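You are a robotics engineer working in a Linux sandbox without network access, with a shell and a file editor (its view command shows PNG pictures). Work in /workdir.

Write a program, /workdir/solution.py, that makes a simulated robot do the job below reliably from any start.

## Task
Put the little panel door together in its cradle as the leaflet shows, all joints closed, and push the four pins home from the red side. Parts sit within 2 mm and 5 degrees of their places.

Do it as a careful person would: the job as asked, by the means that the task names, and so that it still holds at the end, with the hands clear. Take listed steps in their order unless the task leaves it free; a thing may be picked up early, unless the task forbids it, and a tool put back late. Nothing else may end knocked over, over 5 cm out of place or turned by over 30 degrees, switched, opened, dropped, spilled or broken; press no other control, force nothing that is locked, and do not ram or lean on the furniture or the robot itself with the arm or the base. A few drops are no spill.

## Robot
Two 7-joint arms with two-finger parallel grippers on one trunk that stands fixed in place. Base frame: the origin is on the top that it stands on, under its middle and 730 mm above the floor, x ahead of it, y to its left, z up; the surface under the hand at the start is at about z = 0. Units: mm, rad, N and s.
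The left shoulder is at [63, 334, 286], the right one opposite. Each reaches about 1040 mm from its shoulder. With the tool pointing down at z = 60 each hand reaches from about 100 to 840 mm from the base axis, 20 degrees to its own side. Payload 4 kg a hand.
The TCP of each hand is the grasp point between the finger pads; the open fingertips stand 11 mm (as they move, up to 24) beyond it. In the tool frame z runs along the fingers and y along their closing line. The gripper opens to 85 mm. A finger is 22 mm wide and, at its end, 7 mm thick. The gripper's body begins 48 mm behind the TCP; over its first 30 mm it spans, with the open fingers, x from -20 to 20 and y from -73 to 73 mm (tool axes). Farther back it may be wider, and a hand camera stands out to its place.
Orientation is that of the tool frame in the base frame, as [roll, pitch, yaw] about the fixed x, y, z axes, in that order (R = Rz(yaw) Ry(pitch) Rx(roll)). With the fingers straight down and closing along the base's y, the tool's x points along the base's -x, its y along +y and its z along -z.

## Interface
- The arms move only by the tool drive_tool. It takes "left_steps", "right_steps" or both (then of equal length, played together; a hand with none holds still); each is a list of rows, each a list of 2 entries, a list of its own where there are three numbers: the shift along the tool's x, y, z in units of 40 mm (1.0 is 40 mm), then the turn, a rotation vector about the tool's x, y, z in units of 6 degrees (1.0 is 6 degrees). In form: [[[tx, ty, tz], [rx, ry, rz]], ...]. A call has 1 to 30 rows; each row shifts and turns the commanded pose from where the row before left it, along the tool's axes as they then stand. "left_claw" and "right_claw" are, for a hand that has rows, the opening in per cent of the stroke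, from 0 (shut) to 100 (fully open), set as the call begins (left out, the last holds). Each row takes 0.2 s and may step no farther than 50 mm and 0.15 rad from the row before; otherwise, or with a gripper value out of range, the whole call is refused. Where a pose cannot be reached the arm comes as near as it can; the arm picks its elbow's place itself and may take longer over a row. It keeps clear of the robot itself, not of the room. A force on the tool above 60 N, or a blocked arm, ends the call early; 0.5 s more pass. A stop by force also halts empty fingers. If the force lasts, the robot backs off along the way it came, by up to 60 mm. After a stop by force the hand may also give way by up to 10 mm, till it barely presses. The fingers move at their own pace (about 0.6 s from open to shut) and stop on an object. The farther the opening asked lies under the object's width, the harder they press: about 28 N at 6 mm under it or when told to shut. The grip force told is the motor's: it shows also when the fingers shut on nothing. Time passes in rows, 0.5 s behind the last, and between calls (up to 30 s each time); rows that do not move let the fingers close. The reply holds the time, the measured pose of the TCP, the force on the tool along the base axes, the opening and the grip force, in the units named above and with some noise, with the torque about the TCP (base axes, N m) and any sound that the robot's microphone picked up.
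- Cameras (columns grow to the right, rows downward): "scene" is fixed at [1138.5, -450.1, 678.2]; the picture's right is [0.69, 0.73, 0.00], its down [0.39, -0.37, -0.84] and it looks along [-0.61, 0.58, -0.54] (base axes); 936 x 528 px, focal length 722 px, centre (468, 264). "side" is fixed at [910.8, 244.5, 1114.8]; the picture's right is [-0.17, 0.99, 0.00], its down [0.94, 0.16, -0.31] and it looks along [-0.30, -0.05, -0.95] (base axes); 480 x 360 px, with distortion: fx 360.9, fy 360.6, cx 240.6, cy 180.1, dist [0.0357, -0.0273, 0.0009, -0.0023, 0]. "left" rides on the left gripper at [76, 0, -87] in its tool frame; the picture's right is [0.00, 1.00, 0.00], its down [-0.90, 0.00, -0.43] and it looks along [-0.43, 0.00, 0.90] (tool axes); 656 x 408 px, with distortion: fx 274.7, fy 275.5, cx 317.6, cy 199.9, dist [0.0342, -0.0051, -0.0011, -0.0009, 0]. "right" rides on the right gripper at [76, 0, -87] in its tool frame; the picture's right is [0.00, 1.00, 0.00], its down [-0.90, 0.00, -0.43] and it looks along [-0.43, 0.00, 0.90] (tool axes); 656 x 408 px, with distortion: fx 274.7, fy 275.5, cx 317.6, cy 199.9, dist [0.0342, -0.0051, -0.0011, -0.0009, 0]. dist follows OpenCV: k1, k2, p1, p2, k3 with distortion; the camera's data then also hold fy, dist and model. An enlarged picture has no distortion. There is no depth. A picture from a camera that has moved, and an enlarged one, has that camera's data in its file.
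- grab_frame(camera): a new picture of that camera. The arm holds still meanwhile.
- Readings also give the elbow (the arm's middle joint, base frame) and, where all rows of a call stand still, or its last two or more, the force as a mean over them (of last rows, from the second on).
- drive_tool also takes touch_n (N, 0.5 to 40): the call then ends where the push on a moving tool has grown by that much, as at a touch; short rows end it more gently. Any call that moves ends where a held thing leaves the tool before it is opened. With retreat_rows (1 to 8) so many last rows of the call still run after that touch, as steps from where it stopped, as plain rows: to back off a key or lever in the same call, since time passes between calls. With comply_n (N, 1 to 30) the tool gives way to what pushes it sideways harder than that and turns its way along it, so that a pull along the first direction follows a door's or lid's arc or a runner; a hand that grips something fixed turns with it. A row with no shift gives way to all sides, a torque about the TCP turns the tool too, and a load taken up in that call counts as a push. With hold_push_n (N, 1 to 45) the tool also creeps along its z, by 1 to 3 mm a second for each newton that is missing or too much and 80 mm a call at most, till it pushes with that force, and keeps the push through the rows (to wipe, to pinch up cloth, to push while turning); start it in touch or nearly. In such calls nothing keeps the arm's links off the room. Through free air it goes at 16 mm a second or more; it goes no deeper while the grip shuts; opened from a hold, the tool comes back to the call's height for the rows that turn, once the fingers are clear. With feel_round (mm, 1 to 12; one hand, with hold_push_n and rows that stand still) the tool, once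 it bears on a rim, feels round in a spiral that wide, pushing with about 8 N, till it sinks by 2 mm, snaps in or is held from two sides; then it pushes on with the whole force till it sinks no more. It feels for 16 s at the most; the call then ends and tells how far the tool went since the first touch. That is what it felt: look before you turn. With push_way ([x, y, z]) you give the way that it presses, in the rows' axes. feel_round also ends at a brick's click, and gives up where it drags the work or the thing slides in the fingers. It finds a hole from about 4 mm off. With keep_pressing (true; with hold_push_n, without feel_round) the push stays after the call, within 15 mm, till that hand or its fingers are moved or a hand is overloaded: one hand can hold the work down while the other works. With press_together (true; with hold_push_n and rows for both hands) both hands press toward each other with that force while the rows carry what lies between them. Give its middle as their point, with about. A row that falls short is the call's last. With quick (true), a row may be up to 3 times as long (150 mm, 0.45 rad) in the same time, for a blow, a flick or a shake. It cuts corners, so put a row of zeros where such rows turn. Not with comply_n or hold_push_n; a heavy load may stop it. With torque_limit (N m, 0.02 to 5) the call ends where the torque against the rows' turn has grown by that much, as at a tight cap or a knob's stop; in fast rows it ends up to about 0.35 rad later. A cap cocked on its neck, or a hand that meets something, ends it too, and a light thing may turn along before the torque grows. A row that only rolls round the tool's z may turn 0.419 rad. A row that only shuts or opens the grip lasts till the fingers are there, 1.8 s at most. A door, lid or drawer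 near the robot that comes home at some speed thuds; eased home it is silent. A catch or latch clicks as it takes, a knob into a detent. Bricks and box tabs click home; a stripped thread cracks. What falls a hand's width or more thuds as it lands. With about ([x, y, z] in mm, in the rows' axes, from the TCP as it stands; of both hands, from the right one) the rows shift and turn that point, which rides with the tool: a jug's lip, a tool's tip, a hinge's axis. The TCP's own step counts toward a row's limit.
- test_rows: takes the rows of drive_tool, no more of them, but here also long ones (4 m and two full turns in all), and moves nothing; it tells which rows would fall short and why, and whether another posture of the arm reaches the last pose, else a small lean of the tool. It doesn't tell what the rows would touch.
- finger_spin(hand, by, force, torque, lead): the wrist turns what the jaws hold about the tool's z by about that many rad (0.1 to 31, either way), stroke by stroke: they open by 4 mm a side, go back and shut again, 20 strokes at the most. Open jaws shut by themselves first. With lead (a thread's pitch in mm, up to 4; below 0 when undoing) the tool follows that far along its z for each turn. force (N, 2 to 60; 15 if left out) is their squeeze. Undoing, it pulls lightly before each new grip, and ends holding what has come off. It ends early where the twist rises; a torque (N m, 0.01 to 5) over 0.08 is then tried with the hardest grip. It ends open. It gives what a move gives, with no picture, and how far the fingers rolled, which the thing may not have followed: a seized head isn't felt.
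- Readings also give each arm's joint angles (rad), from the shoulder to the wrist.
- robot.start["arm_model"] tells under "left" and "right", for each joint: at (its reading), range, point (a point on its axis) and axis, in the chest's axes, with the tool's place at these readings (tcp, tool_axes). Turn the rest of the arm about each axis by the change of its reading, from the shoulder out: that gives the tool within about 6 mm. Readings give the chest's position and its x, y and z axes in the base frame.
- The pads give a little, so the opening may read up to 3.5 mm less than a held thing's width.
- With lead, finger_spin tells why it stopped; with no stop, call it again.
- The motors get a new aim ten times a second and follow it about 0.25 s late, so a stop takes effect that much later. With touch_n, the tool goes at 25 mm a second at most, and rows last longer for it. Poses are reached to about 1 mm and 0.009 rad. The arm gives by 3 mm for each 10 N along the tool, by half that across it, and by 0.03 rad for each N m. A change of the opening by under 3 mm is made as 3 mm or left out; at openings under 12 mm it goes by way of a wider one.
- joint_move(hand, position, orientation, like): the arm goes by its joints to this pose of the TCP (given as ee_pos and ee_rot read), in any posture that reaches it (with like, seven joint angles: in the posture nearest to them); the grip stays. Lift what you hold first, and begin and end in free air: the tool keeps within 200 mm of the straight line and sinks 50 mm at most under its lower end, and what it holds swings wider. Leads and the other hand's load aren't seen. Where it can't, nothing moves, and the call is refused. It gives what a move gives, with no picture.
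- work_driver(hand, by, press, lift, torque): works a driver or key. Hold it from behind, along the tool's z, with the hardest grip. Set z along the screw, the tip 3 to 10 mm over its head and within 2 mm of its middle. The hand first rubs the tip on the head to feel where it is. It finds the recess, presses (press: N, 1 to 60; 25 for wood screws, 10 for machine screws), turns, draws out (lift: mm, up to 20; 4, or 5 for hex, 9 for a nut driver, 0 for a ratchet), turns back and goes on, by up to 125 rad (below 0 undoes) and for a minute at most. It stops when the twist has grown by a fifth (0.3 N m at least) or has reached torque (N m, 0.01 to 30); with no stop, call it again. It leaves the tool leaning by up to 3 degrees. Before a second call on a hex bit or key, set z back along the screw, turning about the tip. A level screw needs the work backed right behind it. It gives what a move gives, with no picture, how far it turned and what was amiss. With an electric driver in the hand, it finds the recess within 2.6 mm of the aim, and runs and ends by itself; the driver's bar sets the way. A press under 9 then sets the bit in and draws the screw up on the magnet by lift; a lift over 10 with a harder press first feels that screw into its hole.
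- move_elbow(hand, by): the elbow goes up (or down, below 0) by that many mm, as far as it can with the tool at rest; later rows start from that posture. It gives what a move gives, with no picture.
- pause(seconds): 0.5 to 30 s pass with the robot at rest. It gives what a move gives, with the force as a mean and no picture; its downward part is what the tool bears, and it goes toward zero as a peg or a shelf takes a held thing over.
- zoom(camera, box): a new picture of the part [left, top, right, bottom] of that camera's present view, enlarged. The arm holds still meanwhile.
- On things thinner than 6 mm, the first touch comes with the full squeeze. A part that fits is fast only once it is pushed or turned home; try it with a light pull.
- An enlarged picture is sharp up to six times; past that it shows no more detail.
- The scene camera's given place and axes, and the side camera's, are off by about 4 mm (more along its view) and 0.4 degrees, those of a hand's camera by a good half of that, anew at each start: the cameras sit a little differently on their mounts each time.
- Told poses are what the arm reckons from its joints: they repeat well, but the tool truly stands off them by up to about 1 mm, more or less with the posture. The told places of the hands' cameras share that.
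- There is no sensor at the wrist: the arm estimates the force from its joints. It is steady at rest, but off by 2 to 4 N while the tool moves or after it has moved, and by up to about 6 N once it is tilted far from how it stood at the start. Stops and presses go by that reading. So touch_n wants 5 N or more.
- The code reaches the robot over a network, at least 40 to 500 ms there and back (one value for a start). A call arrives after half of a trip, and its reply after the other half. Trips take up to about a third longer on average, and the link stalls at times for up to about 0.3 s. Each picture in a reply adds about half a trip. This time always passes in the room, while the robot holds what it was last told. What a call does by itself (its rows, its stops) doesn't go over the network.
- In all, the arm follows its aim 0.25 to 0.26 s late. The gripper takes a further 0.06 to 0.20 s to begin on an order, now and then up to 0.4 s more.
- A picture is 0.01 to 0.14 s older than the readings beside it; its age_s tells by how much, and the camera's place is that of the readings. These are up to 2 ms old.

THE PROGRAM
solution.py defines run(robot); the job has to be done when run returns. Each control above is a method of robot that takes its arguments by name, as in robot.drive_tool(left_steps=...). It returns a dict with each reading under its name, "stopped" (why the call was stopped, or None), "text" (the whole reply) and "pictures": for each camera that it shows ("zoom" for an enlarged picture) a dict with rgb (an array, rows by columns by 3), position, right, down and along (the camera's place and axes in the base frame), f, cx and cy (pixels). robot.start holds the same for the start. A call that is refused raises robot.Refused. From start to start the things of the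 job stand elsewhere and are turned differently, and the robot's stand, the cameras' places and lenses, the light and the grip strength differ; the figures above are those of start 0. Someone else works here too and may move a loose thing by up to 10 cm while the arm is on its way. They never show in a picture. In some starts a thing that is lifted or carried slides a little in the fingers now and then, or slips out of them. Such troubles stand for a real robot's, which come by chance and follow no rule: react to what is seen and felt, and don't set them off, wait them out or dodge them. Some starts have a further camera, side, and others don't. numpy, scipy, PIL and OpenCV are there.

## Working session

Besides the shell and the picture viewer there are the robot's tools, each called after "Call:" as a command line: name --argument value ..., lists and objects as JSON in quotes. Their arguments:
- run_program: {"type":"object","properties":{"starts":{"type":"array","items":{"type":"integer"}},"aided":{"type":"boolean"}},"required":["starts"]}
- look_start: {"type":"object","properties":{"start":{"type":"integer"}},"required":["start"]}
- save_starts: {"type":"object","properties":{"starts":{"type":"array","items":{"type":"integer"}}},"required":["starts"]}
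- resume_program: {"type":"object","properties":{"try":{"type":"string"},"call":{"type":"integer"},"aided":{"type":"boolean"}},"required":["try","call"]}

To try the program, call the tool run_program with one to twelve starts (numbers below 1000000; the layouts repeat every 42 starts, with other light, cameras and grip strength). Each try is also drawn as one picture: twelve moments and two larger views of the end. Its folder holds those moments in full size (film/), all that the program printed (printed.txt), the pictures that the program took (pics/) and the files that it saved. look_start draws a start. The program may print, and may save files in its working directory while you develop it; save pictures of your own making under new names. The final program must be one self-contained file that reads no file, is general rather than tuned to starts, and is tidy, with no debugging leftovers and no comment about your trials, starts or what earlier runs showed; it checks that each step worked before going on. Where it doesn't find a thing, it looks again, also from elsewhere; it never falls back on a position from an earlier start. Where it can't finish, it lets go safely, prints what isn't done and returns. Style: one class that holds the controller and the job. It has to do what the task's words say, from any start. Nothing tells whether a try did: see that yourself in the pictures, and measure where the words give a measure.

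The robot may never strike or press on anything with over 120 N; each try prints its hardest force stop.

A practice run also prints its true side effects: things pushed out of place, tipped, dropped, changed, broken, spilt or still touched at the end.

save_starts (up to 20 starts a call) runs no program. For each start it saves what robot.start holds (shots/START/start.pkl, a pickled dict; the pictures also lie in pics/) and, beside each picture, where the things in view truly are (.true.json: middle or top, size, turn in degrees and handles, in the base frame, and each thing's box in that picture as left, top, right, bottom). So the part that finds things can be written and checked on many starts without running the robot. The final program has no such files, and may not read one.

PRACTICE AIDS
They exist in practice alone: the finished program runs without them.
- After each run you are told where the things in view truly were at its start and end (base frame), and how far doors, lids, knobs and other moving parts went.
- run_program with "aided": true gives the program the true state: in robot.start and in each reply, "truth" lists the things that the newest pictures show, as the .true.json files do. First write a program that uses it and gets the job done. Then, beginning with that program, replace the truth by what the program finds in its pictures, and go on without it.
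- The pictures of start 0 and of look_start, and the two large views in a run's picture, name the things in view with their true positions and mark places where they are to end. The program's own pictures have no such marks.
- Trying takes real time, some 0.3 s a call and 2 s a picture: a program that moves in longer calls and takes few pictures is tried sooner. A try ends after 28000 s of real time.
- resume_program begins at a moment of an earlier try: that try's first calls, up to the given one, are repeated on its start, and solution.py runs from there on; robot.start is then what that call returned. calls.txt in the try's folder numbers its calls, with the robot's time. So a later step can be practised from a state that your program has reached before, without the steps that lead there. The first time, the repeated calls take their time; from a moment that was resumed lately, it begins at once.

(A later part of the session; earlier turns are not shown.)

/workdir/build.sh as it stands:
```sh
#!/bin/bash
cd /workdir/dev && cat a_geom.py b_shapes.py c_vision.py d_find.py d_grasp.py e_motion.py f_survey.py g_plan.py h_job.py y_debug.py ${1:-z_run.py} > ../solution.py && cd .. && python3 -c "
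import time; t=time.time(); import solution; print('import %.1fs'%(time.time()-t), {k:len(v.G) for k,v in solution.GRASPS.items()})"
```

```bash
cd /workdir && cat dev/g_plan.py dev/y_debug.py dev/z_run.py dev/sm.sh
```

```text
    # ------------------------------------------------------------ planning

    def placed_parts(self):
        return [place.part for step in self.steps for place in step if place.part]

    def loose_parts(self):
        return [t for t in self.things if t.kind in GRASPS and not among(t, self.placed_parts())]

    def stop_at(self, place):
        """A place in the door as the end of a leg: the bottom stile's goes by the cradle, the others by that stile."""
        first = self.steps[0][0]
        door = self.cradle.T if place is first or not first.part else first.part.T @ inverse(first.T)
        return stop_on(door @ place.T, door[:3, :3] @ place.out * (place.depth + HOVER), place=place)

    def blockers(self, place):
        """The loose parts that lie in the place or in the way into it."""
        stop, held = self.stop_at(place), [hold.part for hold in self.held.values() if hold]
        way = placed(shifted(stop.T, np.linspace(0, 0.7, 3)[:, None] * stop.out), SHAPES[place.kind].boxes)
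        return [part for part in self.loose_parts() if not among(part, held) and clearance(way, boxes_of([part])).min() < -1.5]

    def access(self, hand, part, stop, other=None, crowd=NO_BOXES):
        """For each grasp, the best tool pose to take the part at this stop or to leave it there, and its cost.

        The part comes or goes along the vector stop.out; the open hand comes or goes along its own axis.
        Given the access at the leg's other end, only the grasps that are best there are weighed.
        """
        table = other.table if other else GRASPS[part.kind]
        costs = other.total if other else table.cost
        wanted = np.argsort(costs)[:min(150 if other and not stop.place else len(costs), np.isfinite(costs).sum())]
        fixed = np.concatenate([self.obstacles(hand, part), crowd])
        poses = (stop.T @ np.array(part.shape.same))[None] @ table.G[wanted, None]
        wrist = poses[..., :3, 3] - self.arms[hand].hand * poses[..., :3, 2]
        possible = (wrist[..., 2] > 50) & (poses[..., 2, 2] < (0.6 if stop.aloft else 0.1))
        possible &= np.linalg.norm(wrist - self.arms[hand].shoulder, axis=-1) < self.arms[hand].upper + self.arms[hand].fore
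        cost, posture = np.full(poses.shape[:2], np.inf), np.zeros(poses.shape[:2] + (7,))
        for width in np.unique(table.width[wanted]):
            i, j = np.nonzero(possible & (table.width[wanted] == width)[:, None])
            shut, wide = hand_boxes(width), hand_boxes(width + 7)
            room = np.full(len(i), 12.0)
            for boxes, back, share, slack in ((wide[[0, 6]], 0, 0, 0), (wide, 0, 0, 0), (shut, 0, 0, 0), (wide, 30, 0, 1),
                                              (wide, 65, 0, 2), (wide, BACK, 0, 12), (shut, 0, 0.3, 0),
                                              (shut, 0, 0.65, 1), (shut, 0, 1, 2)):
                if len(i):
                    tool = shifted(poses[i, j] @ pose(p=-back * Z), share * stop.out)
                    room = np.minimum(room, clearance(placed(tool, boxes), fixed, 12 + slack) - slack)
                    i, j, room = (a[room > self.least_room] for a in (i, j, room))
            if len(i):
                at = poses[i, j]
                posture[i, j], cost[i, j] = self.reach(
                    hand, np.stack([at, at @ pose(p=-BACK * Z), shifted(at, stop.out)], 1), fixed)
                cost[i, j] += 4 * np.exp((0.8 - room) / 1.5) + 0.1 * (12 - room) + self.blindness(hand, stop, at)
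                for tool in self.failed[hand]:
                    cost[i, j] += 4 * (np.linalg.norm(apply(at, [0 * Z, -60 * Z, 60 * X]) - apply(tool, [0 * Z, -60 * Z, 60 * X]),
                                                      axis=-1).max(-1) < 25)
        best = (np.arange(len(wanted)), cost.argmin(1))
        found = Record(hand=hand, stop=stop, table=table, cost=np.full(len(costs), np.inf), tool=np.zeros((len(costs), 4, 4)),
                       q=np.zeros((len(costs), 7)))
        found.cost[wanted], found.tool[wanted], found.q[wanted] = cost[best], poses[best], posture[best]
        found.total = table.cost + found.cost
        return found

    def blindness(self, hand, stop, tools):
        """The cost of tool poses from which the camera cannot see the part's leading end go in."""
        if not stop.place:
            return 0.0
        if stop.place.kind in ("stile", "panel"):
            return 1.5 * (1 + tools[:, 2, 2])
        tip = apply(stop.T, (0, 0, -PIN_END if stop.place.kind == "pin" else -RAIL_END))
        p = apply(inverse(tools @ self.mount[hand]), [tip, tip - 30 * unit(stop.out)])
        off = np.abs(np.arctan2(p[..., 1], p[..., 2]) + 5 * DEG) / DEG
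        return np.clip((off[:, 0] - 22) / 10, 0, 3) + np.clip((off[:, 1] - 32) / 4, 0, 6)

    @np.errstate(invalid="ignore")
    def leg(self, part, take, put):
        """The best grasp for one hand's move of the part from one stop to the next."""
        k = (take.total + put.cost).argmin()
        ends = [Record(**vars(end.stop), tool=end.tool[k], q=end.q[k]) for end in (take, put)]
        return Record(part=part, hand=take.hand, cost=take.total[k] + put.cost[k], take=ends[0], put=ends[1],
                      width=take.table.width[k], terms=(take.total[k] - take.cost[k], take.cost[k], put.cost[k]))

    def stop_of(self, part):
        """Where the part lies, with the way along which it lifts clear of what is round it."""
        if part.out is not None:
            return stop_on(part.T, part.out)
        fixed = self.screens(part)
        upright = max((s * part.T[:3, k] for k in range(3) for s in (1, -1)), key=lambda axis: axis[2])
        ways = [upright if part.kind == "panel" else Z] + [unit(Z + lean * turn(k * np.pi / 4 * Z) @ X)
                                                           for lean in (0.3, 0.8) for k in range(8)]
        here, rise = clearance(boxes_of([part]), fixed), np.arange(4, 200, 6.0)
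        options = []
        for way in ways:
            gaps = clearance(placed(shifted(part.T, rise[:, None] * way), part.shape.boxes), fixed)
            end = next(iter(np.nonzero((gaps > 15) & (rise > 50))[0]), len(rise) - 1)
            options.append((max(min(here, 0) - gaps[:end + 1].min() - 1, 0), rise[end] * way))
        snag, out = min(options, key=lambda option: option[0])
        return stop_on(part.T, out, snag=snag)

    def takes(self, part):
        """Each hand's access to the part where it lies."""
        stop = self.stop_of(part)
        return [self.access(hand, part, stop) for hand in HANDS]

    def rests(self, part, tipped=False, others=0):
        """For each way to lay the part on a board or its rack, the roomiest stop, or so many other free ones."""
        form, length, rng = part.shape, X if part.kind == "stile" else Z, np.random.default_rng(0)
        for at in PANEL_STANDS if part.kind == "panel" and not (tipped or others) else ():
            T = self.boards[1].T @ pose(p=at) @ PANEL_IN_STAND
            if clearance(placed(T, form.boxes), self.screens(part, self.boards[1])) > 0:
                yield stop_on(T, 60 * Z)
        levels = (0,) if part.kind == "pin" or tipped else (0, 1)
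        for board, level, (up, tip), yaw in product(self.boards, levels, RESTS_ON[part.kind], np.arange(12) * 30 * DEG):
            R, under = turn(yaw * Z) @ frame(up, length).T, board.shape.boxes[level]
            slack = under[3, :2] - 12 - 15 * tipped - 0.45 * form.radius * np.abs(R @ length)[:2]
            if slack.min() < 0 or bool(tip) != tipped:
                continue
            spots = list(product(*(np.linspace(-s, s, 1 + int(s / 10)) for s in slack), [under[3, 2]]))
            poses = board.T @ pose(R, under[:3, 3] + spots - (form.corners @ R[2]).min() * Z)
            around = np.concatenate([self.screens(part, board), boxes_of([board])[level + 1:]])
            room = clearance(placed(poses, form.boxes), around, 60)
            free = np.nonzero(room > 10)[0]
            best = free[np.argsort(0.04 * np.linalg.norm(poses[free, :3, 3], axis=1) - room[free])]
            edge = pose(p=(-18 * np.sign(tip), -9, 0))
            for i in rng.permutation(best[1:])[:others] if others else best[:1]:
                yield stop_on(poses[i] @ edge @ pose(turn(tip * DEG * Z)) @ inverse(edge), 55 * Z, after=poses[i])

    def meetings(self, part):
        """Stops in the air where one hand can pass a stile to the other."""
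        for ahead, yaw, roll in product((480, 600), np.arange(6) * 30 * DEG, np.arange(8) * 45 * DEG):
            if part.kind == "stile":
                yield stop_on(pose(turn(yaw * Z) @ turn(roll * X), (ahead, 0, 370)), Z, aloft=True)

    def detours(self, part, takes, puts, stops):
        """Plans in two legs by way of one of the stops."""
        for stop in stops:
            lying = stop_on(stop.after, stop.out, aloft=stop.aloft)
            seconds = [self.leg(part, self.access(put.hand, part, lying, put), put) for put in puts]
            for second, take in product(sorted(seconds, key=lambda leg: leg.cost)[:2], takes):
                if np.isfinite(second.cost) and not (stop.aloft and take.hand == second.hand):
                    crowd = NO_BOXES
                    if stop.aloft:
                        crowd = grown(np.concatenate([
                            placed(second.take.tool @ pose(p=-np.arange(0, BACK + 1, 50)[:, None] * Z),
                                   hand_boxes(second.width + 45)).reshape(-1, 4, 4),
                            link_boxes(self.arms[second.hand], second.take.q)]), 15)
                    yield [self.leg(part, take, self.access(take.hand, part, stop, take, crowd)), second]

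    def present_hold(self, hand):
        """The access to a part that the hand holds already."""
        hold, free = self.held[hand], np.zeros(1)
        return Record(hand=hand, stop=stop_on(hold.part.T, Z), cost=free, total=free,
                      tool=self.tool(hand)[None], q=self.joints(hand)[None],
                      table=Record(G=inverse(hold.in_tool)[None], width=np.array([hold.width]), cost=free))

    def plan(self, places):
        """The cheapest legs that bring a part to one of the places, or None."""
        def cost(legs):
            return sum(leg.cost + 2 for leg in legs) + 3 * legs[0].take.snag

        def stops_for(part):
            return [self.stop_at(place) for place in places
                    if place.kind == part.kind and all(other is part for other in self.blockers(place))]

        for self.least_room in ROOMS:
            takes = [(self.held[hand].part, [self.present_hold(hand)]) for hand in HANDS if self.held[hand]]
            takes = takes or [(part, self.takes(part)) for part in self.loose_parts() if stops_for(part)]
            plans = [[self.leg(part, take, self.access(take.hand, part, stop, take))] for part, options in takes
                     for take, stop in product(options, stops_for(part))]
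            for limit, ways, *more in ((11, self.rests), (30, self.meetings), (22, self.rests, True),
                                       (30, self.rests, False, 4), (30, self.rests, True, 4)):
                for part, options in takes:
                    options = [take for take in options if np.isfinite(take.cost).any()]
                    if options and min(map(cost, plans), default=np.inf) > limit:
                        puts = [self.access(hand, part, stop) for hand, stop in product(HANDS, stops_for(part))]
                        plans += self.detours(part, options, puts, ways(part, *more))
            if np.isfinite(min(map(cost, plans), default=np.inf)):
                return min(plans, key=cost)
        return None

    def plan_aside(self, part, takes):
        """The cheapest leg that lays the part on a board, as a list of one, or None."""
        legs = [self.leg(part, take, self.access(take.hand, part, stop, take))
                for take, stop in product(takes, self.rests(part))]
        return sorted((leg for leg in legs if np.isfinite(leg.cost)), key=lambda leg: leg.cost)[:1]


import pickle as _pk, os as _os, time as _tm
np.set_printoptions(precision=2, suppress=True, linewidth=200, legacy="1.25")
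_KEPT, _CALLS, _N, _LIMIT = {}, [0], [0], [1100]
def _fmt(a):
    if isinstance(a, (float, np.floating)): return "%.2f" % a
    if isinstance(a, (list, tuple)): return "(" + " ".join(map(_fmt, a)) + ")"
    if isinstance(a, np.ndarray) and a.shape == (6,): return _fmt(a[:3]) + _fmt(a[3:] / DEG)
    if isinstance(a, np.ndarray) and a.ndim == 1: return "[" + " ".join("%.1f" % v for v in a) + "]"
    return str(a)
def log(*a):
    with open("log.txt", "a") as f: f.write("%d " % _CALLS[0] + " ".join(map(_fmt, a)) + "\n")
def _strip(x):
    if isinstance(x, Record) and hasattr(x, "rgb"): return Record(**{**vars(x), "cache": {}})
    if isinstance(x, (list, tuple)): return type(x)(map(_strip, x))
    return x
def keep(key, x):
    _N[0] += 1
    _pk.dump(_strip(x), open("%s_%03d.pkl" % (key, _CALLS[0]), "wb"))
def picture(tag, v, things):
    im = v.rgb.copy()
    for t in things:
        line = outline(v, t, boxes_of([o for o in things if o is not t]))
        for u in line.uv: cv2.circle(im, tuple(np.round(u * 8).astype(int)), 7, (0, 255, 255) if t.kind in GRASPS else (60, 60, 255), -1, cv2.LINE_AA, 3)
    cv2.imwrite("o_%03d_%s.jpg" % (_CALLS[0], tag), im[..., ::-1])
def spy(job, tag, centre=None, radius=170):
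    p = job.scene; C = camera_pose(p)
    c = apply(inverse(C), apply(job.cradle.T, (0, 0, 130)) if centre is None else centre)
    m = p["f"] * c[:2] / c[2] + (p["cx"], p["cy"]); h = p["f"] * radius / c[2] * np.array((1.5, 1))
    size = np.array(p["rgb"].shape[1::-1]); h = np.minimum(h, size / 2); m = np.clip(m, h, size - h)
    cv2.imwrite("s_%03d_%s.jpg" % (_CALLS[0], tag.replace(" ", "_")), job.robot.zoom(camera="scene", box=list(np.r_[m - h, m + h]))["pictures"]["zoom"]["rgb"][..., ::-1])
def checkpoint(job, name):
    log("CHECKPOINT", name, job.reading["time"])
    _pk.dump({k: _strip(v) for k, v in vars(job).items() if k != "robot"} | {"reading": {k: v for k, v in job.reading.items() if k != "pictures"}}, open("ck_%d.pkl" % _CALLS[0], "wb"))
_TRUTH = []
def truths(job):
    rows = [(family(t["name"]), np.array(t.get("centre", t.get("top")), float), t.get("tilt"), t.get("yaw")) for t in _TRUTH]
    c = [r for r in rows if r[0] == "cradle"]
    if not c: return ""
    F = inverse(pose(job.cradle.T[:3, :3], c[0][1] - 32 * Z))
    return " ".join("%s%s/%s" % (n[:2], np.round(apply(F, p)).astype(int).tolist(), t) for n, p, t, _ in rows if n != "cradle" and np.linalg.norm(apply(F, p)[:2] / (150, 70)) < 1.2).replace(", ", ",")
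_JOB, _TOLD = [], set()
def _watch():
    job = _JOB[0]
    if not job.things or not job.placed_parts() and job.missing(): return
    for t in _TRUTH:
        fam, c = family(t["name"]), np.array(t.get("centre", t.get("top")))
        if fam in ("stile", "rail", "pin", "panel", "cradle"):
            d = min([np.linalg.norm((o.T[:3, 3] - c) * (1, 1, fam != "cradle")) for o in job.things if family(o.kind) == fam] + [999])
            if d > 7 and (fam, *c) not in _TOLD and not any(h and family(h.part.kind) == fam for h in job.held.values()):
                _TOLD.add((fam, *c)); log("TRUTH-OFF", t["name"], c, t.get("yaw"), t.get("tilt"), d)
class _Counted:
    def __init__(s, robot): s._r = robot; s.start = robot.start; s.Refused = robot.Refused
    def __getattr__(s, n):
        f = getattr(s._r, n)
        def call(**k):
            _CALLS[0] += 1
            if _CALLS[0] > _LIMIT[0]: raise SystemExit("too many calls")
            try: r = f(**k)
            except s.Refused as e:
                log("REFUSED", n, e); raise
            if r.get("truth"):
                _TRUTH[:] = r["truth"]; _watch()
            if r.get("stopped") and "touch_n" not in k: log("STOPPED", n, r["stopped"])
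            return r
        return call
def make_job(robot):
    robot = _Counted(robot)
    if robot.start["time"] > 0:
        path = [l for l in open("/workdir/resume.txt").read().split() if "_start%s/" % _os.getcwd().split("start")[-1] in l][-1]
        path, _, budget = path.partition(":")
        job = DoorJob.__new__(DoorJob); job.slid = 0.0; vars(job).update(_pk.load(open(path, "rb"))); job.robot = robot; job.reading = robot.start
        _CALLS[0] = int(path.split("_")[-1][:-4])
        _LIMIT[0] = _CALLS[0] + int(budget or 130)
        for t in job.things: t.shape = SHAPES[t.kind]
        job.fence_in(next(t for t in job.things if t.kind == "leaflet"))
        _JOB.append(job)
        return job, True
    job = DoorJob(robot); job.scene = robot.start["pictures"]["scene"]
    _JOB.append(job)
    return job, False
def run(robot):
    job, resumed = make_job(robot)
    job.run()
    job.look("left", job.cradle.T[:3, 3] + 120 * Z, 200, 400); log("END", job.reading["time"], truths(job)); job.park("left"); spy(job, "end")
#!/bin/bash
# summary of a batch: sm.sh RUNNUMBER
for d in /workdir/runs/$1_start*; do echo "== $(basename $d) $(tail -1 $d/printed.txt | cut -c1-150)"; grep -E "${2:-FAILED|SLIPPED|RETRY|TRUTH-OFF|STOPPED|gone|search|door found|PRESS|DRAG}" $d/log.txt | cut -c1-${3:-130} | head -${4:-14}; done
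```

```bash
cd /workdir && sed -n 1,330p dev/h_job.py
```

```text
    # ------------------------------------------------------------ measuring a part

    def overview(self, centre, radius):
        """A view from the scene camera, enlarged round the ball that is given."""
        robot = [placed(self.tool(hand), hand_boxes(self.opening(hand))) for hand in HANDS]
        robot += [link_boxes(self.arms[hand], self.joints(hand)) for hand in HANDS]
        picture = self.zoom("scene", camera_pose(self.lens["scene"]), centre, radius)
        return view_of(picture, self.mount_fix["scene"], np.concatenate(robot))

    def register(self, view, parts):
        """Corrects the scene camera's pose by these parts in its view; tells whether they show well enough."""
        seen, screens = [thing(part.kind, part.T) for part in parts], self.screens(*parts)
        for shift, angle in ((2, 0.15),) if self.registered else ((9, 0.4), (3, 0.4)):
            fit(seen, [view], screens, freedom(shift, angle))
        share, amount = edge_support(seen, [view], screens)
        log("  scene", step_to(parts[0].T, seen[0].T), share, amount)
        view.T = parts[0].T @ inverse(seen[0].T) @ view.T
        if share < 0.55 or amount < 60:
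            return False
        self.mount_fix["scene"], self.registered = inverse(view.told) @ view.T, True
        return True

    def sight(self, hand, part, place, freedoms):
        """Measures the door, and a part at or near its place in it; returns the views, or None if the door is not there."""
        door = [self.cradle, *self.placed_parts()]
        middle, radius, screens = part.T[:3, 3], part.shape.radius + 45, self.screens(*door)
        own = self.shoot(hand, middle, radius)
        far = self.overview((middle + self.stop_at(place).T[:3, 3]) / 2, radius + 50)
        blind = self.registered and edge_support(door, [own], screens)[1] < 40
        views = [own, far] if blind else [own]
        dbg = self.cradle.T
        share = refit(door, views, screens, [freedom((s, s, 0.7), (0.1, 0.1, s / 5)) for s in (1.5, 7)], 0.6)
        log("  door", step_to(dbg, self.cradle.T), edge_support(door, views, screens), blind)
        if share < DOUBTFUL:
            picture("own", own, self.things)
            return None
        if not blind and self.register(far, door):
            views.append(far)
        if door[1:]:
            fit(door[1:], views, self.screens(*door[1:]),
                freedom((0.4, 0.3, 0.15), (0.4, 0.05, 0.1), self.cradle.T[:3, :3]), search=False)
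        dbg = part.T
        keep("sight", (views, part.kind, part.T, [(t.kind, t.T) for t in self.things if t is not part], self.tool(hand), freedoms))
        part.share = refit([part], views, self.screens(part), freedoms, 0.8)
        if part.kind == "pin" and colour_support(part, views, self.screens(part)) < -0.35:
            part.share = 0.0
        log("  part", step_to(dbg, part.T), [edge_support([part], [v], self.screens(part)) for v in views])
        picture("own", own, self.things), picture("far", far, self.things)
        if self.held[hand]:
            self.held[hand].in_tool = inverse(self.tool(hand)) @ part.T
        return views

    def depth_in(self, hand, place):
        """How deep the held pin is in its hole, allowing for how far the door has leant or slid away before it."""
        stop, door = self.stop_at(place), self.placed_parts()
        seen, at = [thing(part.kind, part.T) for part in door], stop.T[:3, 3]
        views = [self.shoot(hand, at, 75)] + [self.overview(at, 120)] * self.registered
        keep("depth", (views, [(t.kind, t.T) for t in door], self.screens(*door), at, self.cradle.T))
        share = refit(seen, views, self.screens(*door), [freedom((0.4, slide, 0.5), (lean, 0.05, lean / 4), self.cradle.T[:3, :3])
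                                                         for slide, lean in ((0.5, 0.3), (1.5, 2.2), (5, 2.2))], 1)
        off = self.held[hand].part.T[:3, 3] - apply(seen[0].T @ inverse(door[0].T), at)
        log("  depth", place.depth - off @ unit(stop.out), "nominal", place.depth - (self.held[hand].part.T[:3, 3] - at) @ unit(stop.out), share, truths(self)[:80])
        return place.depth - off @ unit(stop.out) if share > DOUBTFUL else 0.0

    def slides(self, hand, *sizes):
        """Freedoms of a part between the hand's pads, each by so many mm and degrees."""
        return [freedom((size, 0.4, size), (0.4, size, 0.4), self.tool(hand)[:3, :3]) for size in sizes]

    def nearest_as(self, part, T):
        """The pose that stands for T by the part's symmetry and is nearest to the part's own."""
        if part.kind == "pin":
            return pose(turn(np.cross(part.T[:3, 2], T[:3, 2])) @ part.T[:3, :3], T[:3, 3])
        return min((T @ same for same in part.shape.same), key=lambda option: apart(option, part.T)[1])

    def offsets(self, part, place):
        """How far the part's ends stand proud of their places, and how far they lie aside of its way in."""
        stop = self.stop_at(place)
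        size = np.abs(part.shape.corners).max(0)
        ends = np.array([-1, 1])[:, None] * size * (size == size.max())
        off = apply(part.T, ends) - apply(self.nearest_as(part, stop.T), ends)
        proud = off @ unit(stop.out)
        return proud, np.linalg.norm(off - proud[:, None] * unit(stop.out), axis=1)

    def misfit(self, part, place, short=0.0):
        """How far the part's ends lie, at the most, from where they belong that far short of its place."""
        proud, aside = self.offsets(part, place)
        return max(np.abs(proud - short).max(), 0.5 * (aside.max() - 1.5))

    # ------------------------------------------------------------ taking and leaving

    def settle(self, hand, T):
        """Takes out what the joints' friction has left of a move to T."""
        for _ in range(3):
            distance, angle = apart(self.tool(hand), T)
            if distance > 0.35 or angle > 0.003:
                self.move(hand, between(self.tool(hand), T, 0.8 if distance < 1.5 else 1), 10)

    def advance(self, hand, T, pace, force):
        """Goes toward T at pace mm a row till the push has grown by force, and eases off; returns the distance left."""
        distance, angle = apart(self.tool(hand), T)
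        rows = int(np.ceil(max(distance / pace, angle / 0.05, 1)))
        finished = self.drive(hand, between(self.tool(hand), T, np.arange(1, rows + 1) / rows), touch_n=force)
        left = apart(self.tool(hand), T)[0]
        log("    advance", finished, left, self.force(hand), self.opening(hand))
        if finished and left > 2:
            self.drive(hand, between(T, self.tool(hand), [0.3, 0.6, 0.9]), start=T)
        return left

    def roomy_opening(self, hand, part, T, width):
        """The widest opening at which the hand can come to T or leave it."""
        fixed, way = self.obstacles(hand, part), T @ pose(p=-np.arange(0, 70, 15)[:, None] * Z)
        openings = width + np.arange(7, 24, 2)
        gaps = np.array([clearance(placed(way, hand_boxes(opening)), fixed).min() for opening in openings])
        return openings[gaps >= min(gaps[0] - 0.3, 3)].max()

    def holding(self, hand):
        """Whether the part is still between the fingers."""
        return bool(self.held[hand]) and self.opening(hand) > 0.4 * self.held[hand].width

    def gripping(self, hand):
        """Whether the part is held by the faces that were meant."""
        return bool(self.held[hand]) and abs(self.opening(hand) - self.held[hand].width) < 3.5

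    def release(self, hand):
        """Opens the hand and draws it back along its axis."""
        hold, self.held[hand] = self.held[hand], None
        self.set_opening(hand, self.roomy_opening(hand, hold.part, self.tool(hand), max(hold.width, self.opening(hand))))
        self.move(hand, self.tool(hand) @ pose(p=-BACK * Z), 20)

    def look_again(self, hand, part, enough):
        """Measures the part from the open hand behind it; tells whether it still lies about where it did."""
        views, screens = [self.shoot(hand, part.T[:3, 3], part.shape.radius + 25)], self.screens(part)
        dbg = part.T
        keep("hover", (views, part.kind, part.T, screens))
        angle = min(1 / DEG / part.shape.radius, 3)
        share = refit([part], views, screens, [freedom((s, s, 0.7), (angle, angle, s * angle)) for s in (2, 5)], 0.65)
        log("hover", part.kind, step_to(dbg, part.T), share, edge_support([part], views, screens)[1], colour_support(part, views, screens))
        picture("hover", views[0], self.things)
        if share > (0.35 if self.doubted else enough):
            return True
        self.doubted = True
        self.forget(part)
        return False

    def take(self, leg):
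        """Grasps the part and lifts it clear; tells whether it is in the hand."""
        hand, part, giver = leg.hand, leg.part, other_hand(leg.hand)
        if not leg.take.aloft:
            self.use(hand)
        if not self.travel(hand, leg.take.tool @ pose(p=-BACK * Z), leg.take.q):
            return False
        self.set_opening(hand, leg.width + 45)
        grasp = inverse(self.nearest_as(part, leg.take.T)) @ leg.take.tool
        if not self.look_again(hand, part, 0.58):
            return False
        self.set_opening(hand, self.roomy_opening(hand, part, part.T @ grasp, leg.width))
        self.advance(hand, part.T @ grasp @ pose(p=-45 * Z), 5, 12)
        if not self.look_again(hand, part, 0.42):
            self.move(hand, part.T @ grasp @ pose(p=-BACK * Z), 20)
            return False
        seen, T = part.T, part.T @ grasp
        self.settle(hand, T @ pose(p=-45 * Z))
        if self.advance(hand, T, 4, 10) < 4:
            self.set_opening(hand, 0)
        log("closed", step_to(T, self.tool(hand)), self.opening(hand), self.force(hand))
        in_tool = inverse(self.tool(hand)) @ seen
        in_tool[1, 3] = (inverse(T) @ seen)[1, 3]
        self.held[hand] = Record(part=part, in_tool=in_tool, width=leg.width)
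        if not self.gripping(hand):
            self.release(hand)
            return False
        if leg.take.aloft:
            self.release(giver)
            self.park(giver)
        part.out, self.doubted = None, False
        self.move(hand, shifted(self.tool(hand), leg.take.out), 12)
        return self.gripping(hand)

    def tool_for(self, hand, T):
        """The tool's pose that holds its part at T."""
        return self.nearest_as(self.held[hand].part, T) @ inverse(self.held[hand].in_tool)

    def set_down(self, leg):
        """Lays the part on a board, feeling for it."""
        hand, part = leg.hand, leg.part
        refit([part], [self.shoot(hand, part.T[:3, 3], part.shape.radius + 25)], self.screens(part), self.slides(hand, 3, 10))
        self.held[hand].in_tool = inverse(self.tool(hand)) @ part.T
        T = self.tool_for(hand, leg.put.T)
        self.move(hand, shifted(T, leg.put.out - 15 * Z))
        if self.advance(hand, shifted(T, 6 * Z), 4, 8) < 3:
            self.advance(hand, shifted(T, -4 * Z), 1, 6)
        if not self.holding(hand):
            return False
        self.release(hand)
        part.T = shifted(leg.put.after @ inverse(leg.put.T) @ self.nearest_as(part, leg.put.T),
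                         (part.T - leg.put.T)[:3, 3] * (1, 1, 0))
        return True

    def put_down(self, hand):
        """Frees the hand: lays its part on a board, or failing that lowers it onto what is under it."""
        for leg in self.plan_aside(self.held[hand].part, [self.present_hold(hand)]) if self.holding(hand) else ():
            if self.travel(hand, shifted(leg.put.tool, leg.put.out), leg.put.q) and self.set_down(leg):
                return
        if self.holding(hand):
            self.advance(hand, shifted(self.tool(hand), -self.tool(hand)[2, 3] * Z), 5, 6)
        self.release(hand)

    def easiest(self, runs, tolls, fixed, opening, least):
        """Of runs of tool poses, the easiest that leaves the hand that much room: its hand, number, posture and cost."""
        free = np.nonzero(clearance(placed(runs, hand_boxes(opening)), fixed, 5).min(1) > least)[0]
        options = [Record(hand=hand, number=i, q=q, cost=cost + tolls[i]) for hand in HANDS if len(free)
                   for i, q, cost in zip(free, *self.reach(hand, runs[free], fixed))]
        return min(options, key=lambda option: option.cost, default=Record(number=0, cost=np.inf))

    def ways_to_drag(self, part):
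        """Spots on the part's top with level shifts and turns about them, first those that make it easiest to pick up.

        A panel is turned by the fingers; another part only swivels where it would brush against something.
        """
        fixed, start, body, rated = self.screens(part), part.T, part.shape.boxes[-(part.kind == "panel")], []
        size, shares, panel = body[3, :3], np.linspace(0, 1, 7)[:, None], part.kind == "panel"
        for offset, length, k in product((0,) if panel else (0, 0.4, -0.4, 0.8, -0.8), (45, 90), range(12)):
            spot = apply(start, body[:3, 3] + offset * size * (size == size.max()))
            spot, way = spot + Z * (size / np.maximum(np.abs(start[2, :3]), 0.01)).min(), length * turn(k * 30 * DEG * Z) @ X
            for angle in (0, 20, -20, 40, -40):
                path = pose(turn(shares * angle * DEG * Z), spot + shares * way) @ shifted(start, -spot)
                gaps = clearance(placed(shifted(path, 3 * Z), part.shape.boxes), fixed)
                if gaps.min() > min(gaps[0], 0) - 1 - abs(angle) / 5 and gaps[-1] > min(gaps[0], 0) - 1:
                    part.T = path[-1]
                    ease = self.plan_scoop(part).cost if panel else min(
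                        take.total[take.tool[:, 2, 2] < -0.62].min(initial=np.inf) for take in self.takes(part))
                    rated.append((min(ease, 30 + np.linalg.norm(part.T[:3, 3]) / 20) + length / 60 + abs(angle) / 10
                                  + 2 * abs(offset) + self.off_table(part.T[:3, 3]) / 10, spot, way, angle * DEG * panel))
                    if not panel:
                        break
        part.T = start
        return [entry[1:] for entry in sorted(rated, key=lambda entry: entry[0])]

    def drag(self, part):
        """Draws a part that cannot be picked up to a better place, under the tips of the fingers."""
        leans = np.array([(0, 0, 0)] + [lean * DEG * turn(k * 30 * DEG * Z) @ X for lean in (20, 38) for k in range(12)])
        turns, opening = (turn(leans)[:, None] @ pointing_down(np.arange(12) * 30 * DEG)).reshape(-1, 3, 3), 0.0
        if part.kind == "panel":
            along, opening = part.T[:3, 2], 60.0
            turns = np.array([frame(turn(lean * DEG * along) @ (along[2] * along - Z), sign * along)
                              for lean, sign in product((0, 20, -20, 38, -38), (1, -1))])
        shares = np.linspace(0, 1, 16)[:, None]
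        for spot, way, angle in self.ways_to_drag(part):
            moves = pose(turn(1.5 * angle * shares * Z), spot + 1.15 * shares * way) @ pose(p=-spot)
            runs = moves @ pose(turns, spot - fingertip(opening) * turns[:, :, 2])[:, None]
            runs = np.concatenate([shifted(runs[:, :1], 60 * Z), runs, shifted(runs[:, -1:], 60 * Z)], 1)
            best = self.easiest(runs[:, [0, 1, 4, 7, 10, 13, 16, 17]], 10 * turns[:, 2, 2], self.obstacles("left", part), opening, 3)
            log("DRAG", part.kind, spot, way, angle / DEG, best.cost)
            if np.isfinite(best.cost):
                hand, (start, *run, _) = best.hand, runs[best.number]
                self.use(hand)
                self.set_opening(hand, opening)
                if self.travel(hand, start, best.q):
                    self.advance(hand, shifted(run[0], -12 * Z), 3, 6)
                    spy(self, "drag", spot)
                    self.drive(hand, run, start=run[0], hold_push_n=8, push_way=list(-run[0][2, :3]))
                    log("  dragged", self.reading["stopped"], self.tool(hand)[:3, 3] - run[0][:3, 3], self.force(hand))
                    spy(self, "drag", spot)
                    self.move(hand, shifted(self.tool(hand), 60 * Z), 15)
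                    part.T = shifted(part.T, way)
                    return

    def backstops(self, panel, end):
        """Paths along which a level panel can be pushed by this end till its other end lies flat against a side face."""
        ahead, shares = end[:3, 2], np.linspace(0, 1, 8)[:, None]
        corners = apply(end, [(side * 45.6, 0, PANEL_LENGTH) for side in (-1, 1)])
        for B, k, sign in product(boxes_of([self.cradle, *self.boards]), (0, 1), (1, -1)):
            inward = sign * B[:3, k]
            if end[2, 1] < 0.997 or ahead @ inward < np.cos(30 * DEG) or abs(end[2, 3] - B[2, 3]) > B[3, 2] - 1:
                continue
            corner = corners[(corners @ inward).argmax()]
            length = ((B[:3, 3] - corner) @ inward - B[3, k]) / (ahead @ inward)
            angle, pivot = np.arcsin(np.cross(ahead, inward)[2]), corner + length * ahead
            path = np.r_[shifted(end, shares * length * ahead), pose(turn(shares * angle * Z), pivot) @ shifted(end, -corner)]
            touch = apply(path[-1], [(x, 0, PANEL_LENGTH) for x in (-12, 12)] + [(0, 0, PANEL_LENGTH)])
            touch[2] += (pivot - touch[2]) * (abs(angle) > 5 * DEG)
            if (-4 < length < 130 and np.abs((touch - B[:3, 3]) @ B[:3, 1 - k]).max() < B[3, 1 - k]
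                    and clearance(placed(shifted(path @ inverse(end) @ panel.T, 3 * Z), panel.shape.boxes),
                                  self.screens(panel)).min() > -4):
                yield path, abs(length) / 50 + 8 * abs(angle)

    def plan_scoop(self, panel):
        """The best way to tip a flat panel up: with a finger well under a raised end, or against a backstop."""
        ways, tolls, fixed = [], [], self.obstacles("left", panel)
        for end in (end for end in panel.T @ PANEL_ENDS if end[2, 1] > 0):
            options = [(np.repeat([end], 16, 0), slope, 7.0, 8 * slope) for slope in (25 * DEG, 38 * DEG)]
            options += [(path, 68 * DEG, 2.0, 4 + toll) for path, toll in self.backstops(panel, end)]
            for (path, slope, bite, toll), aside, roll in product(options, (0, 10, -10), (0, np.pi)):
                ways.append((path @ pose(p=aside * X), slope, roll, bite))
                tolls.append(toll + abs(aside) / 5)
        runs = np.array([scooping(*way)[[0, 0, 1, 4, 8, 12, 16, 20, 26, 32, 38, -1]] for way in ways])
        runs[:, 0] = runs[:, 0] @ pose(p=-BACK * Z)
        best = self.easiest(runs, np.array(tolls), fixed, SCOOP_OPENING, -1.0)
        best.way = ways[best.number]
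        return best

    def scoop(self, panel, plan):
        """Picks up a panel that lies too flat for a grasp; tells whether it is in the hand."""
        hand, (path, slope, roll, bite), before = plan.hand, plan.way, panel.T
        log("SCOOP", hand, plan.cost, path[0, :3, 3], path[0, :3, 2], path[-1, :3, 3], path[-1, :3, 2], slope / DEG, bite)
        self.use(hand)
        self.set_opening(hand, SCOOP_OPENING)
        start = scooping(*plan.way)[0]
        if not (self.travel(hand, start @ pose(p=-BACK * Z), plan.q) and self.look_again(hand, panel, 0.45)):
            return False
        short = (panel.T @ inverse(before) @ path[0] - path[0])[:3, 3] @ path[0, :3, 2]
        start = shifted(start, min(short, 0) * path[0, :3, 2])
        self.move(hand, start @ pose(p=-10 * Z), 15)
        bite += 4.5 - self.advance(hand, start @ pose(p=6 * Z), 1, 5)
        tools = scooping(path, slope, roll, bite)
        log("  bite", bite, short, self.force(hand))
        spy(self, "scoop", panel.T[:3, 3], 110)
        self.drive(hand, tools[:25], touch_n=20)
        log("  third", self.reading["stopped"], self.force(hand))
        spy(self, "scoop", panel.T[:3, 3], 110)
        self.drive(hand, tools[25:], touch_n=20)
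        spy(self, "scoop", panel.T[:3, 3], 110)
        self.set_opening(hand, 0)
        in_tool = pose(p=((inverse(start) @ panel.T)[0, 3], 0, 42))
        self.held[hand] = Record(part=panel, in_tool=in_tool, width=13.8)
        log("  scooped", self.opening(hand), self.reading["stopped"], in_tool[:3, 3])
        if not self.gripping(hand):
            self.release(hand)
            return False
```

```bash
cd /workdir && sed -n 330,601p dev/h_job.py
```

```text
            return False
        self.move(hand, shifted(self.tool(hand), 70 * Z), 12)
        return True

    # ------------------------------------------------------------ fitting

    def line_up(self, hand, place, short, offset=0 * X):
        """The tool's pose that holds its part that far short of the place."""
        stop = self.stop_at(place)
        return self.tool_for(hand, shifted(stop.T, short * unit(stop.out) + self.cradle.T[:3, :3] @ offset))

    def check_hold(self, hand, place):
        """Measures the door and the part in the hand; tells whether the part can go in as it is held."""
        part = self.held[hand].part
        views = self.sight(hand, part, place, self.slides(hand, 4, 12))
        if not views:
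            self.find_door(hand)
            return False
        if family(part.kind) == "rail":
            best, lead = identify(part, views, self.screens(part))
            log("  identity", best.kind, apart(best.T, part.T)[1], lead)
            if lead > 1.2 and revise(part, best):
                self.held[hand].in_tool = inverse(self.tool(hand)) @ part.T
                return False
        room = clearance(placed(self.line_up(hand, place, 0), hand_boxes(self.opening(hand) + 5)),
                         self.obstacles(hand))
        log("  room", room)
        return part.share > 0.35 and room > -2.5

    def push_home(self, hand, place, offset):
        """One try at lowering the held part into its place; tells whether it is in."""
        part = self.held[hand].part
        for short, pace, checked in ((place.depth - 10, 1.2, place.yields), (6, 4, False), (-7, 1, True)):
            left = self.advance(hand, self.line_up(hand, place, short, offset * (short > 6)), pace, 12)
            if not self.gripping(hand) or left > 3 and short > 6:
                return False
            if checked:
                seen = self.sight(hand, part, place, self.slides(hand, 1.5, 5))
                log("  misfit", short, self.misfit(part, place, max(short, 0)))
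                if not seen or self.misfit(part, place, max(short, 0)) > 5.5:
                    return False
        return True

    def wiggle(self, hand):
        """Circles a little in the plane of the door, so that a pin that has caught finds its way."""
        angle = np.arange(1, 19)[:, None] * 45 * DEG
        circles = np.minimum(0.9 + 0.1 * angle, 14.2 - angle) * (np.cos(angle) * self.cradle.T[:3, 0] + np.sin(angle) * Z)
        self.drive(hand, shifted(self.tool(hand), circles), touch_n=10)

    def push_pin(self, hand, place, offset):
        """One try at pushing the held pin in, by strokes that the door can follow if it binds; tells whether it is in."""
        deep, before = 0.0, -STROKE
        while before + 3 < deep < place.depth - 3 and self.gripping(hand):
            aim = min(deep + STROKE, place.depth + 2.5)
            self.advance(hand, self.line_up(hand, place, place.depth - aim, offset), 1.2, 7)
            before, deep = deep, self.depth_in(hand, place)
            if deep < min(aim, place.depth) - 3:
                self.wiggle(hand)
                deep = self.depth_in(hand, place)
        return max(before, deep) > 7.5

    def viewpoints(self, hand, place):
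        """Takes a camera to one spot after another from where it sees the place from the red side; yields its hand."""
        outward, distance = 1 if place.T[0, 3] > 0 else -1, 200 + SHAPES[place.kind].radius
        for hand, aside in product((hand, other_hand(hand)), (0.6, -0.6, 0.2)):
            self.use(hand)
            toward = self.cradle.T[:3, :3] @ (aside * outward, -0.45 if place.kind == "pin" else -1, 1)
            if self.face(hand, self.stop_at(place).T[:3, 3], distance, toward):
                yield hand

    def seated(self, hands, place, part, limits):
        """Checks that the part sits home, by a limit for a first look and one for later looks, taken by these hands."""
        place.part, axes = part, self.stop_at(place).T[:3, :3]
        freedoms = [freedom(1.5, 1 / DEG / part.shape.radius), freedom((0.8, 0.8, 8), 1.5 / DEG / part.shape.radius, axes),
                    freedom(6, 4 / DEG / part.shape.radius)]
        for look, hand in zip(range(4), hands):
            part.T, part.share = self.stop_at(place).T, 0.0
            if not self.sight(hand, part, place, freedoms):
                self.find_door(hand)
            log("RESULT", place.name, part.share, self.misfit(part, place), self.offsets(part, place), truths(self))
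            if part.share > DOUBTFUL and self.misfit(part, place) < limits[look > 0]:
                part.T = self.stop_at(place).T
                return True
            if part.share > DOUBTFUL and look:
                break
        return False

    def press(self, part, place):
        """Gives a pin that stands proud one stroke with the tips of the shut fingers; returns the hand that did."""
        stop, proud = self.stop_at(place), self.offsets(part, place)[0].mean()
        self.least_room = ROOMS[0]
        best = min((self.access(hand, part, stop, Record(table=PRESSES, total=PRESSES.cost)) for hand in HANDS),
                   key=lambda access: access.total.min())
        hand, tool, out = best.hand, best.tool[best.total.argmin()], unit(stop.out)
        log("PRESS", place.name, hand, proud, best.total, tool[:3, 2])
        if not np.isfinite(best.total.min()):
            raise Stuck("there is no way to press the " + place.name + " home")
        self.use(hand)
        self.set_opening(hand, 0)
        if self.travel(hand, shifted(tool, stop.out), best.q[best.total.argmin()]):
            self.move(hand, shifted(tool, (proud + 4) * out), 15)
            self.settle(hand, shifted(tool, (proud + 4) * out))
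            self.advance(hand, shifted(tool, (max(proud, 3) - STROKE) * out), 1, 9)
            spy(self, "press")
            self.move(hand, shifted(tool, stop.out), 10)
        else:
            self.failed[hand].append(tool)
        return hand

    def secure(self, hand, place, part):
        """Tells whether the part is home, after pressing it if it is a pin; else it counts as loose or lost."""
        strokes = 0
        while not self.seated(chain([hand], self.viewpoints(hand, place)), place, part,
                              (1.3, 2.0) if part.kind != "pin" else (0.7, 0.7 + 0.3 * min(strokes, 3))):
            place.part = None
            if part.share < DOUBTFUL:
                self.forget(part)
                return False
            if part.kind != "pin" or self.offsets(part, place)[1].max() > 6:
                part.out = self.stop_at(place).out
                return False
            if (strokes := strokes + 1) > 5:
                raise Stuck("the " + place.name + " does not go home")
            hand = self.press(part, place)
        if family(part.kind) == "rail":
            self.use(hand)
            if self.inspect(hand, part, []):
                place.part, part.out = None, self.stop_at(place).out
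                return False
            part.T = self.stop_at(place).T
        return True

    def insert(self, leg):
        """Lines the part up with its place and pushes it home, feeling to either side where it does not go in."""
        hand, part, place = leg.hand, leg.part, leg.put.place
        if not self.check_hold(hand, place):
            return False
        for aside in (0, 0, 1.1, -1.1, 2.2, -2.2):
            self.advance(hand, self.line_up(hand, place, place.depth + 4), 5, 10)
            before = self.cradle.T
            if not (self.gripping(hand) and self.sight(hand, part, place, self.slides(hand, 1.2, 5))):
                break
            self.slid += max(apart(before, self.cradle.T)[0] - 2, 0)
            if self.slid > SLIDE:
                break
            offset = aside * np.cross(place.out, X)
            self.settle(hand, self.line_up(hand, place, place.depth + 4, offset))
            if (self.push_pin if part.kind == "pin" else self.push_home)(hand, place, offset):
                self.release(hand)
                return self.secure(hand, place, part)
            log("RETRY", place.name)
            spy(self, place.name)
            if not self.gripping(hand):
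                break
            self.withdraw(hand, place, 10)
        if self.holding(hand):
            self.withdraw(hand, place, HOVER)
        return False

    def withdraw(self, hand, place, clear):
        """Draws the held part straight out till it is that far clear of its way in."""
        stop = self.stop_at(place)
        out = unit(stop.out)
        way = place.depth + clear - (self.held[hand].part.T - stop.T)[:3, 3] @ out
        self.move(hand, shifted(self.tool(hand), max(way, 0) * out), 5)

    # ------------------------------------------------------------ the job

    def carry_out(self, leg):
        """Does one leg; tells whether it went as planned."""
        hand, put = leg.hand, leg.put
        if not (self.held[hand] or self.take(leg)):
            return False
        if not (self.travel(hand, shifted(put.tool, put.out), put.q) and self.gripping(hand)):
            return False
        return put.aloft or (self.insert(leg) if put.place else self.set_down(leg))

    def recover(self, leg):
        """After a leg that went wrong: finds the part again if it has moved or slipped in the hand."""
        part, place = leg.part, leg.put.place
        last_seen = part.T[:3, 3]
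        for hand in HANDS:
            if self.held[hand] and not self.gripping(hand):
                log("SLIPPED", part.kind, part.T[:3, 3], self.opening(hand))
                self.put_down(hand)
                if place and self.misfit(part, place) < place.depth + HOVER + 10:
                    self.secure(hand, place, part)
                else:
                    self.forget(part)
        if among(part, self.things):
            self.failed[leg.hand] += [leg.put.tool if self.held[leg.hand] else leg.take.tool]
        else:
            self.search(last_seen, [family(part.kind)])

    def fill(self, step):
        """Fills the places of one step."""
        tries, self.reviewed = 6 + 4 * len(step), False
        while places := [place for place in step if not place.part]:
            if (tries := tries - 1) < 0 or self.slid > SLIDE:
                raise Stuck("the " + places[0].name + " does not go in")
            legs = self.plan(places) or self.make_room(places)
            log("PLAN", places[0].name, [(l.hand, l.put.place and l.put.place.name, np.array(l.terms), l.width, l.take.tool[:3, 2], l.put.tool[:3, 2]) for l in legs], self.least_room, self.reading["time"])
            failed = next((leg for leg in legs if not self.carry_out(leg)), None)
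            if failed:
                log("FAILED", failed.part.kind)
                self.recover(failed)
            checkpoint(self, places[0].name)

    def make_room(self, places):
        """Where no plan is open: puts down what is held, moves a part that is in the way, or looks at the parts anew."""
        for hand in HANDS:
            if self.held[hand]:
                self.put_down(hand)
                return []
        for other in (other for place in places for other in self.blockers(place)):
            if legs := self.plan_aside(other, self.takes(other)):
                return legs
        name = family(places[0].kind)
        wanted = [part for part in self.loose_parts() if any(place.kind == part.kind for place in places)]
        wanted.sort(key=lambda part: -part.T[2, 3])
        for part, other in product(wanted, self.loose_parts()):
            if other is not part and other.kind != "panel" and apart(part.T, other.T)[0] < 250:
                self.forget(other)
                freed = any(np.isfinite(take.cost).any() for take in self.takes(part))
                self.things.append(other)
                if freed and (legs := self.plan_aside(other, self.takes(other))):
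                    return legs
        if wanted and name == "panel" and np.isfinite((plan := self.plan_scoop(wanted[0])).cost):
            if self.scoop(wanted[0], plan):
                return []
        elif wanted and self.reviewed:
            self.drag(wanted[0])
        self.reviewed = True
        near = (wanted or [self.boards[name in ("rail", "panel")]])[0].T[:3, 3]
        self.things = [t for t in self.things if family(t.kind) != name or not among(t, self.loose_parts())]
        if not self.search(near, [name]):
            raise Stuck("cannot find the " + places[0].name)
        return []

    def check_pins(self):
        """Looks at each pin once more; tells whether all sit home."""
        nearer, places = self.nearer_hand(self.cradle.T[:3, 3]), self.steps[-2] + self.steps[-1]
        return all([self.secure(hand, place, place.part) for place in places
                    for hand in islice(self.viewpoints(nearer, place), 1)])

    def assemble(self):
        for _ in range(3):
            for step in self.steps:
                self.fill(step)
            if self.check_pins():
                return
        raise Stuck("the pins do not stay home")

    def finish(self):
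        """Puts down what the hands still hold and takes them clear."""
        for hand in HANDS:
            if self.held[hand]:
                self.put_down(hand)
        for hand in HANDS:
            self.park(hand)

    def run(self):
        try:
            if not self.things:
                self.survey()
                checkpoint(self, "survey")
            self.assemble()
            print("The door is assembled and pinned.")
        except (Stuck, self.robot.Refused) as trouble:
            print(f"Stopped: {trouble}. Not done:",
                  ", ".join(place.name for step in self.steps for place in step if not place.part))
        self.finish()
```

```bash
cd /workdir && ./build.sh
```

```text
import 1.8s {'stile': 752, 'end rail': 1092, 'centre rail': 546, 'panel': 104, 'pin': 712}
```

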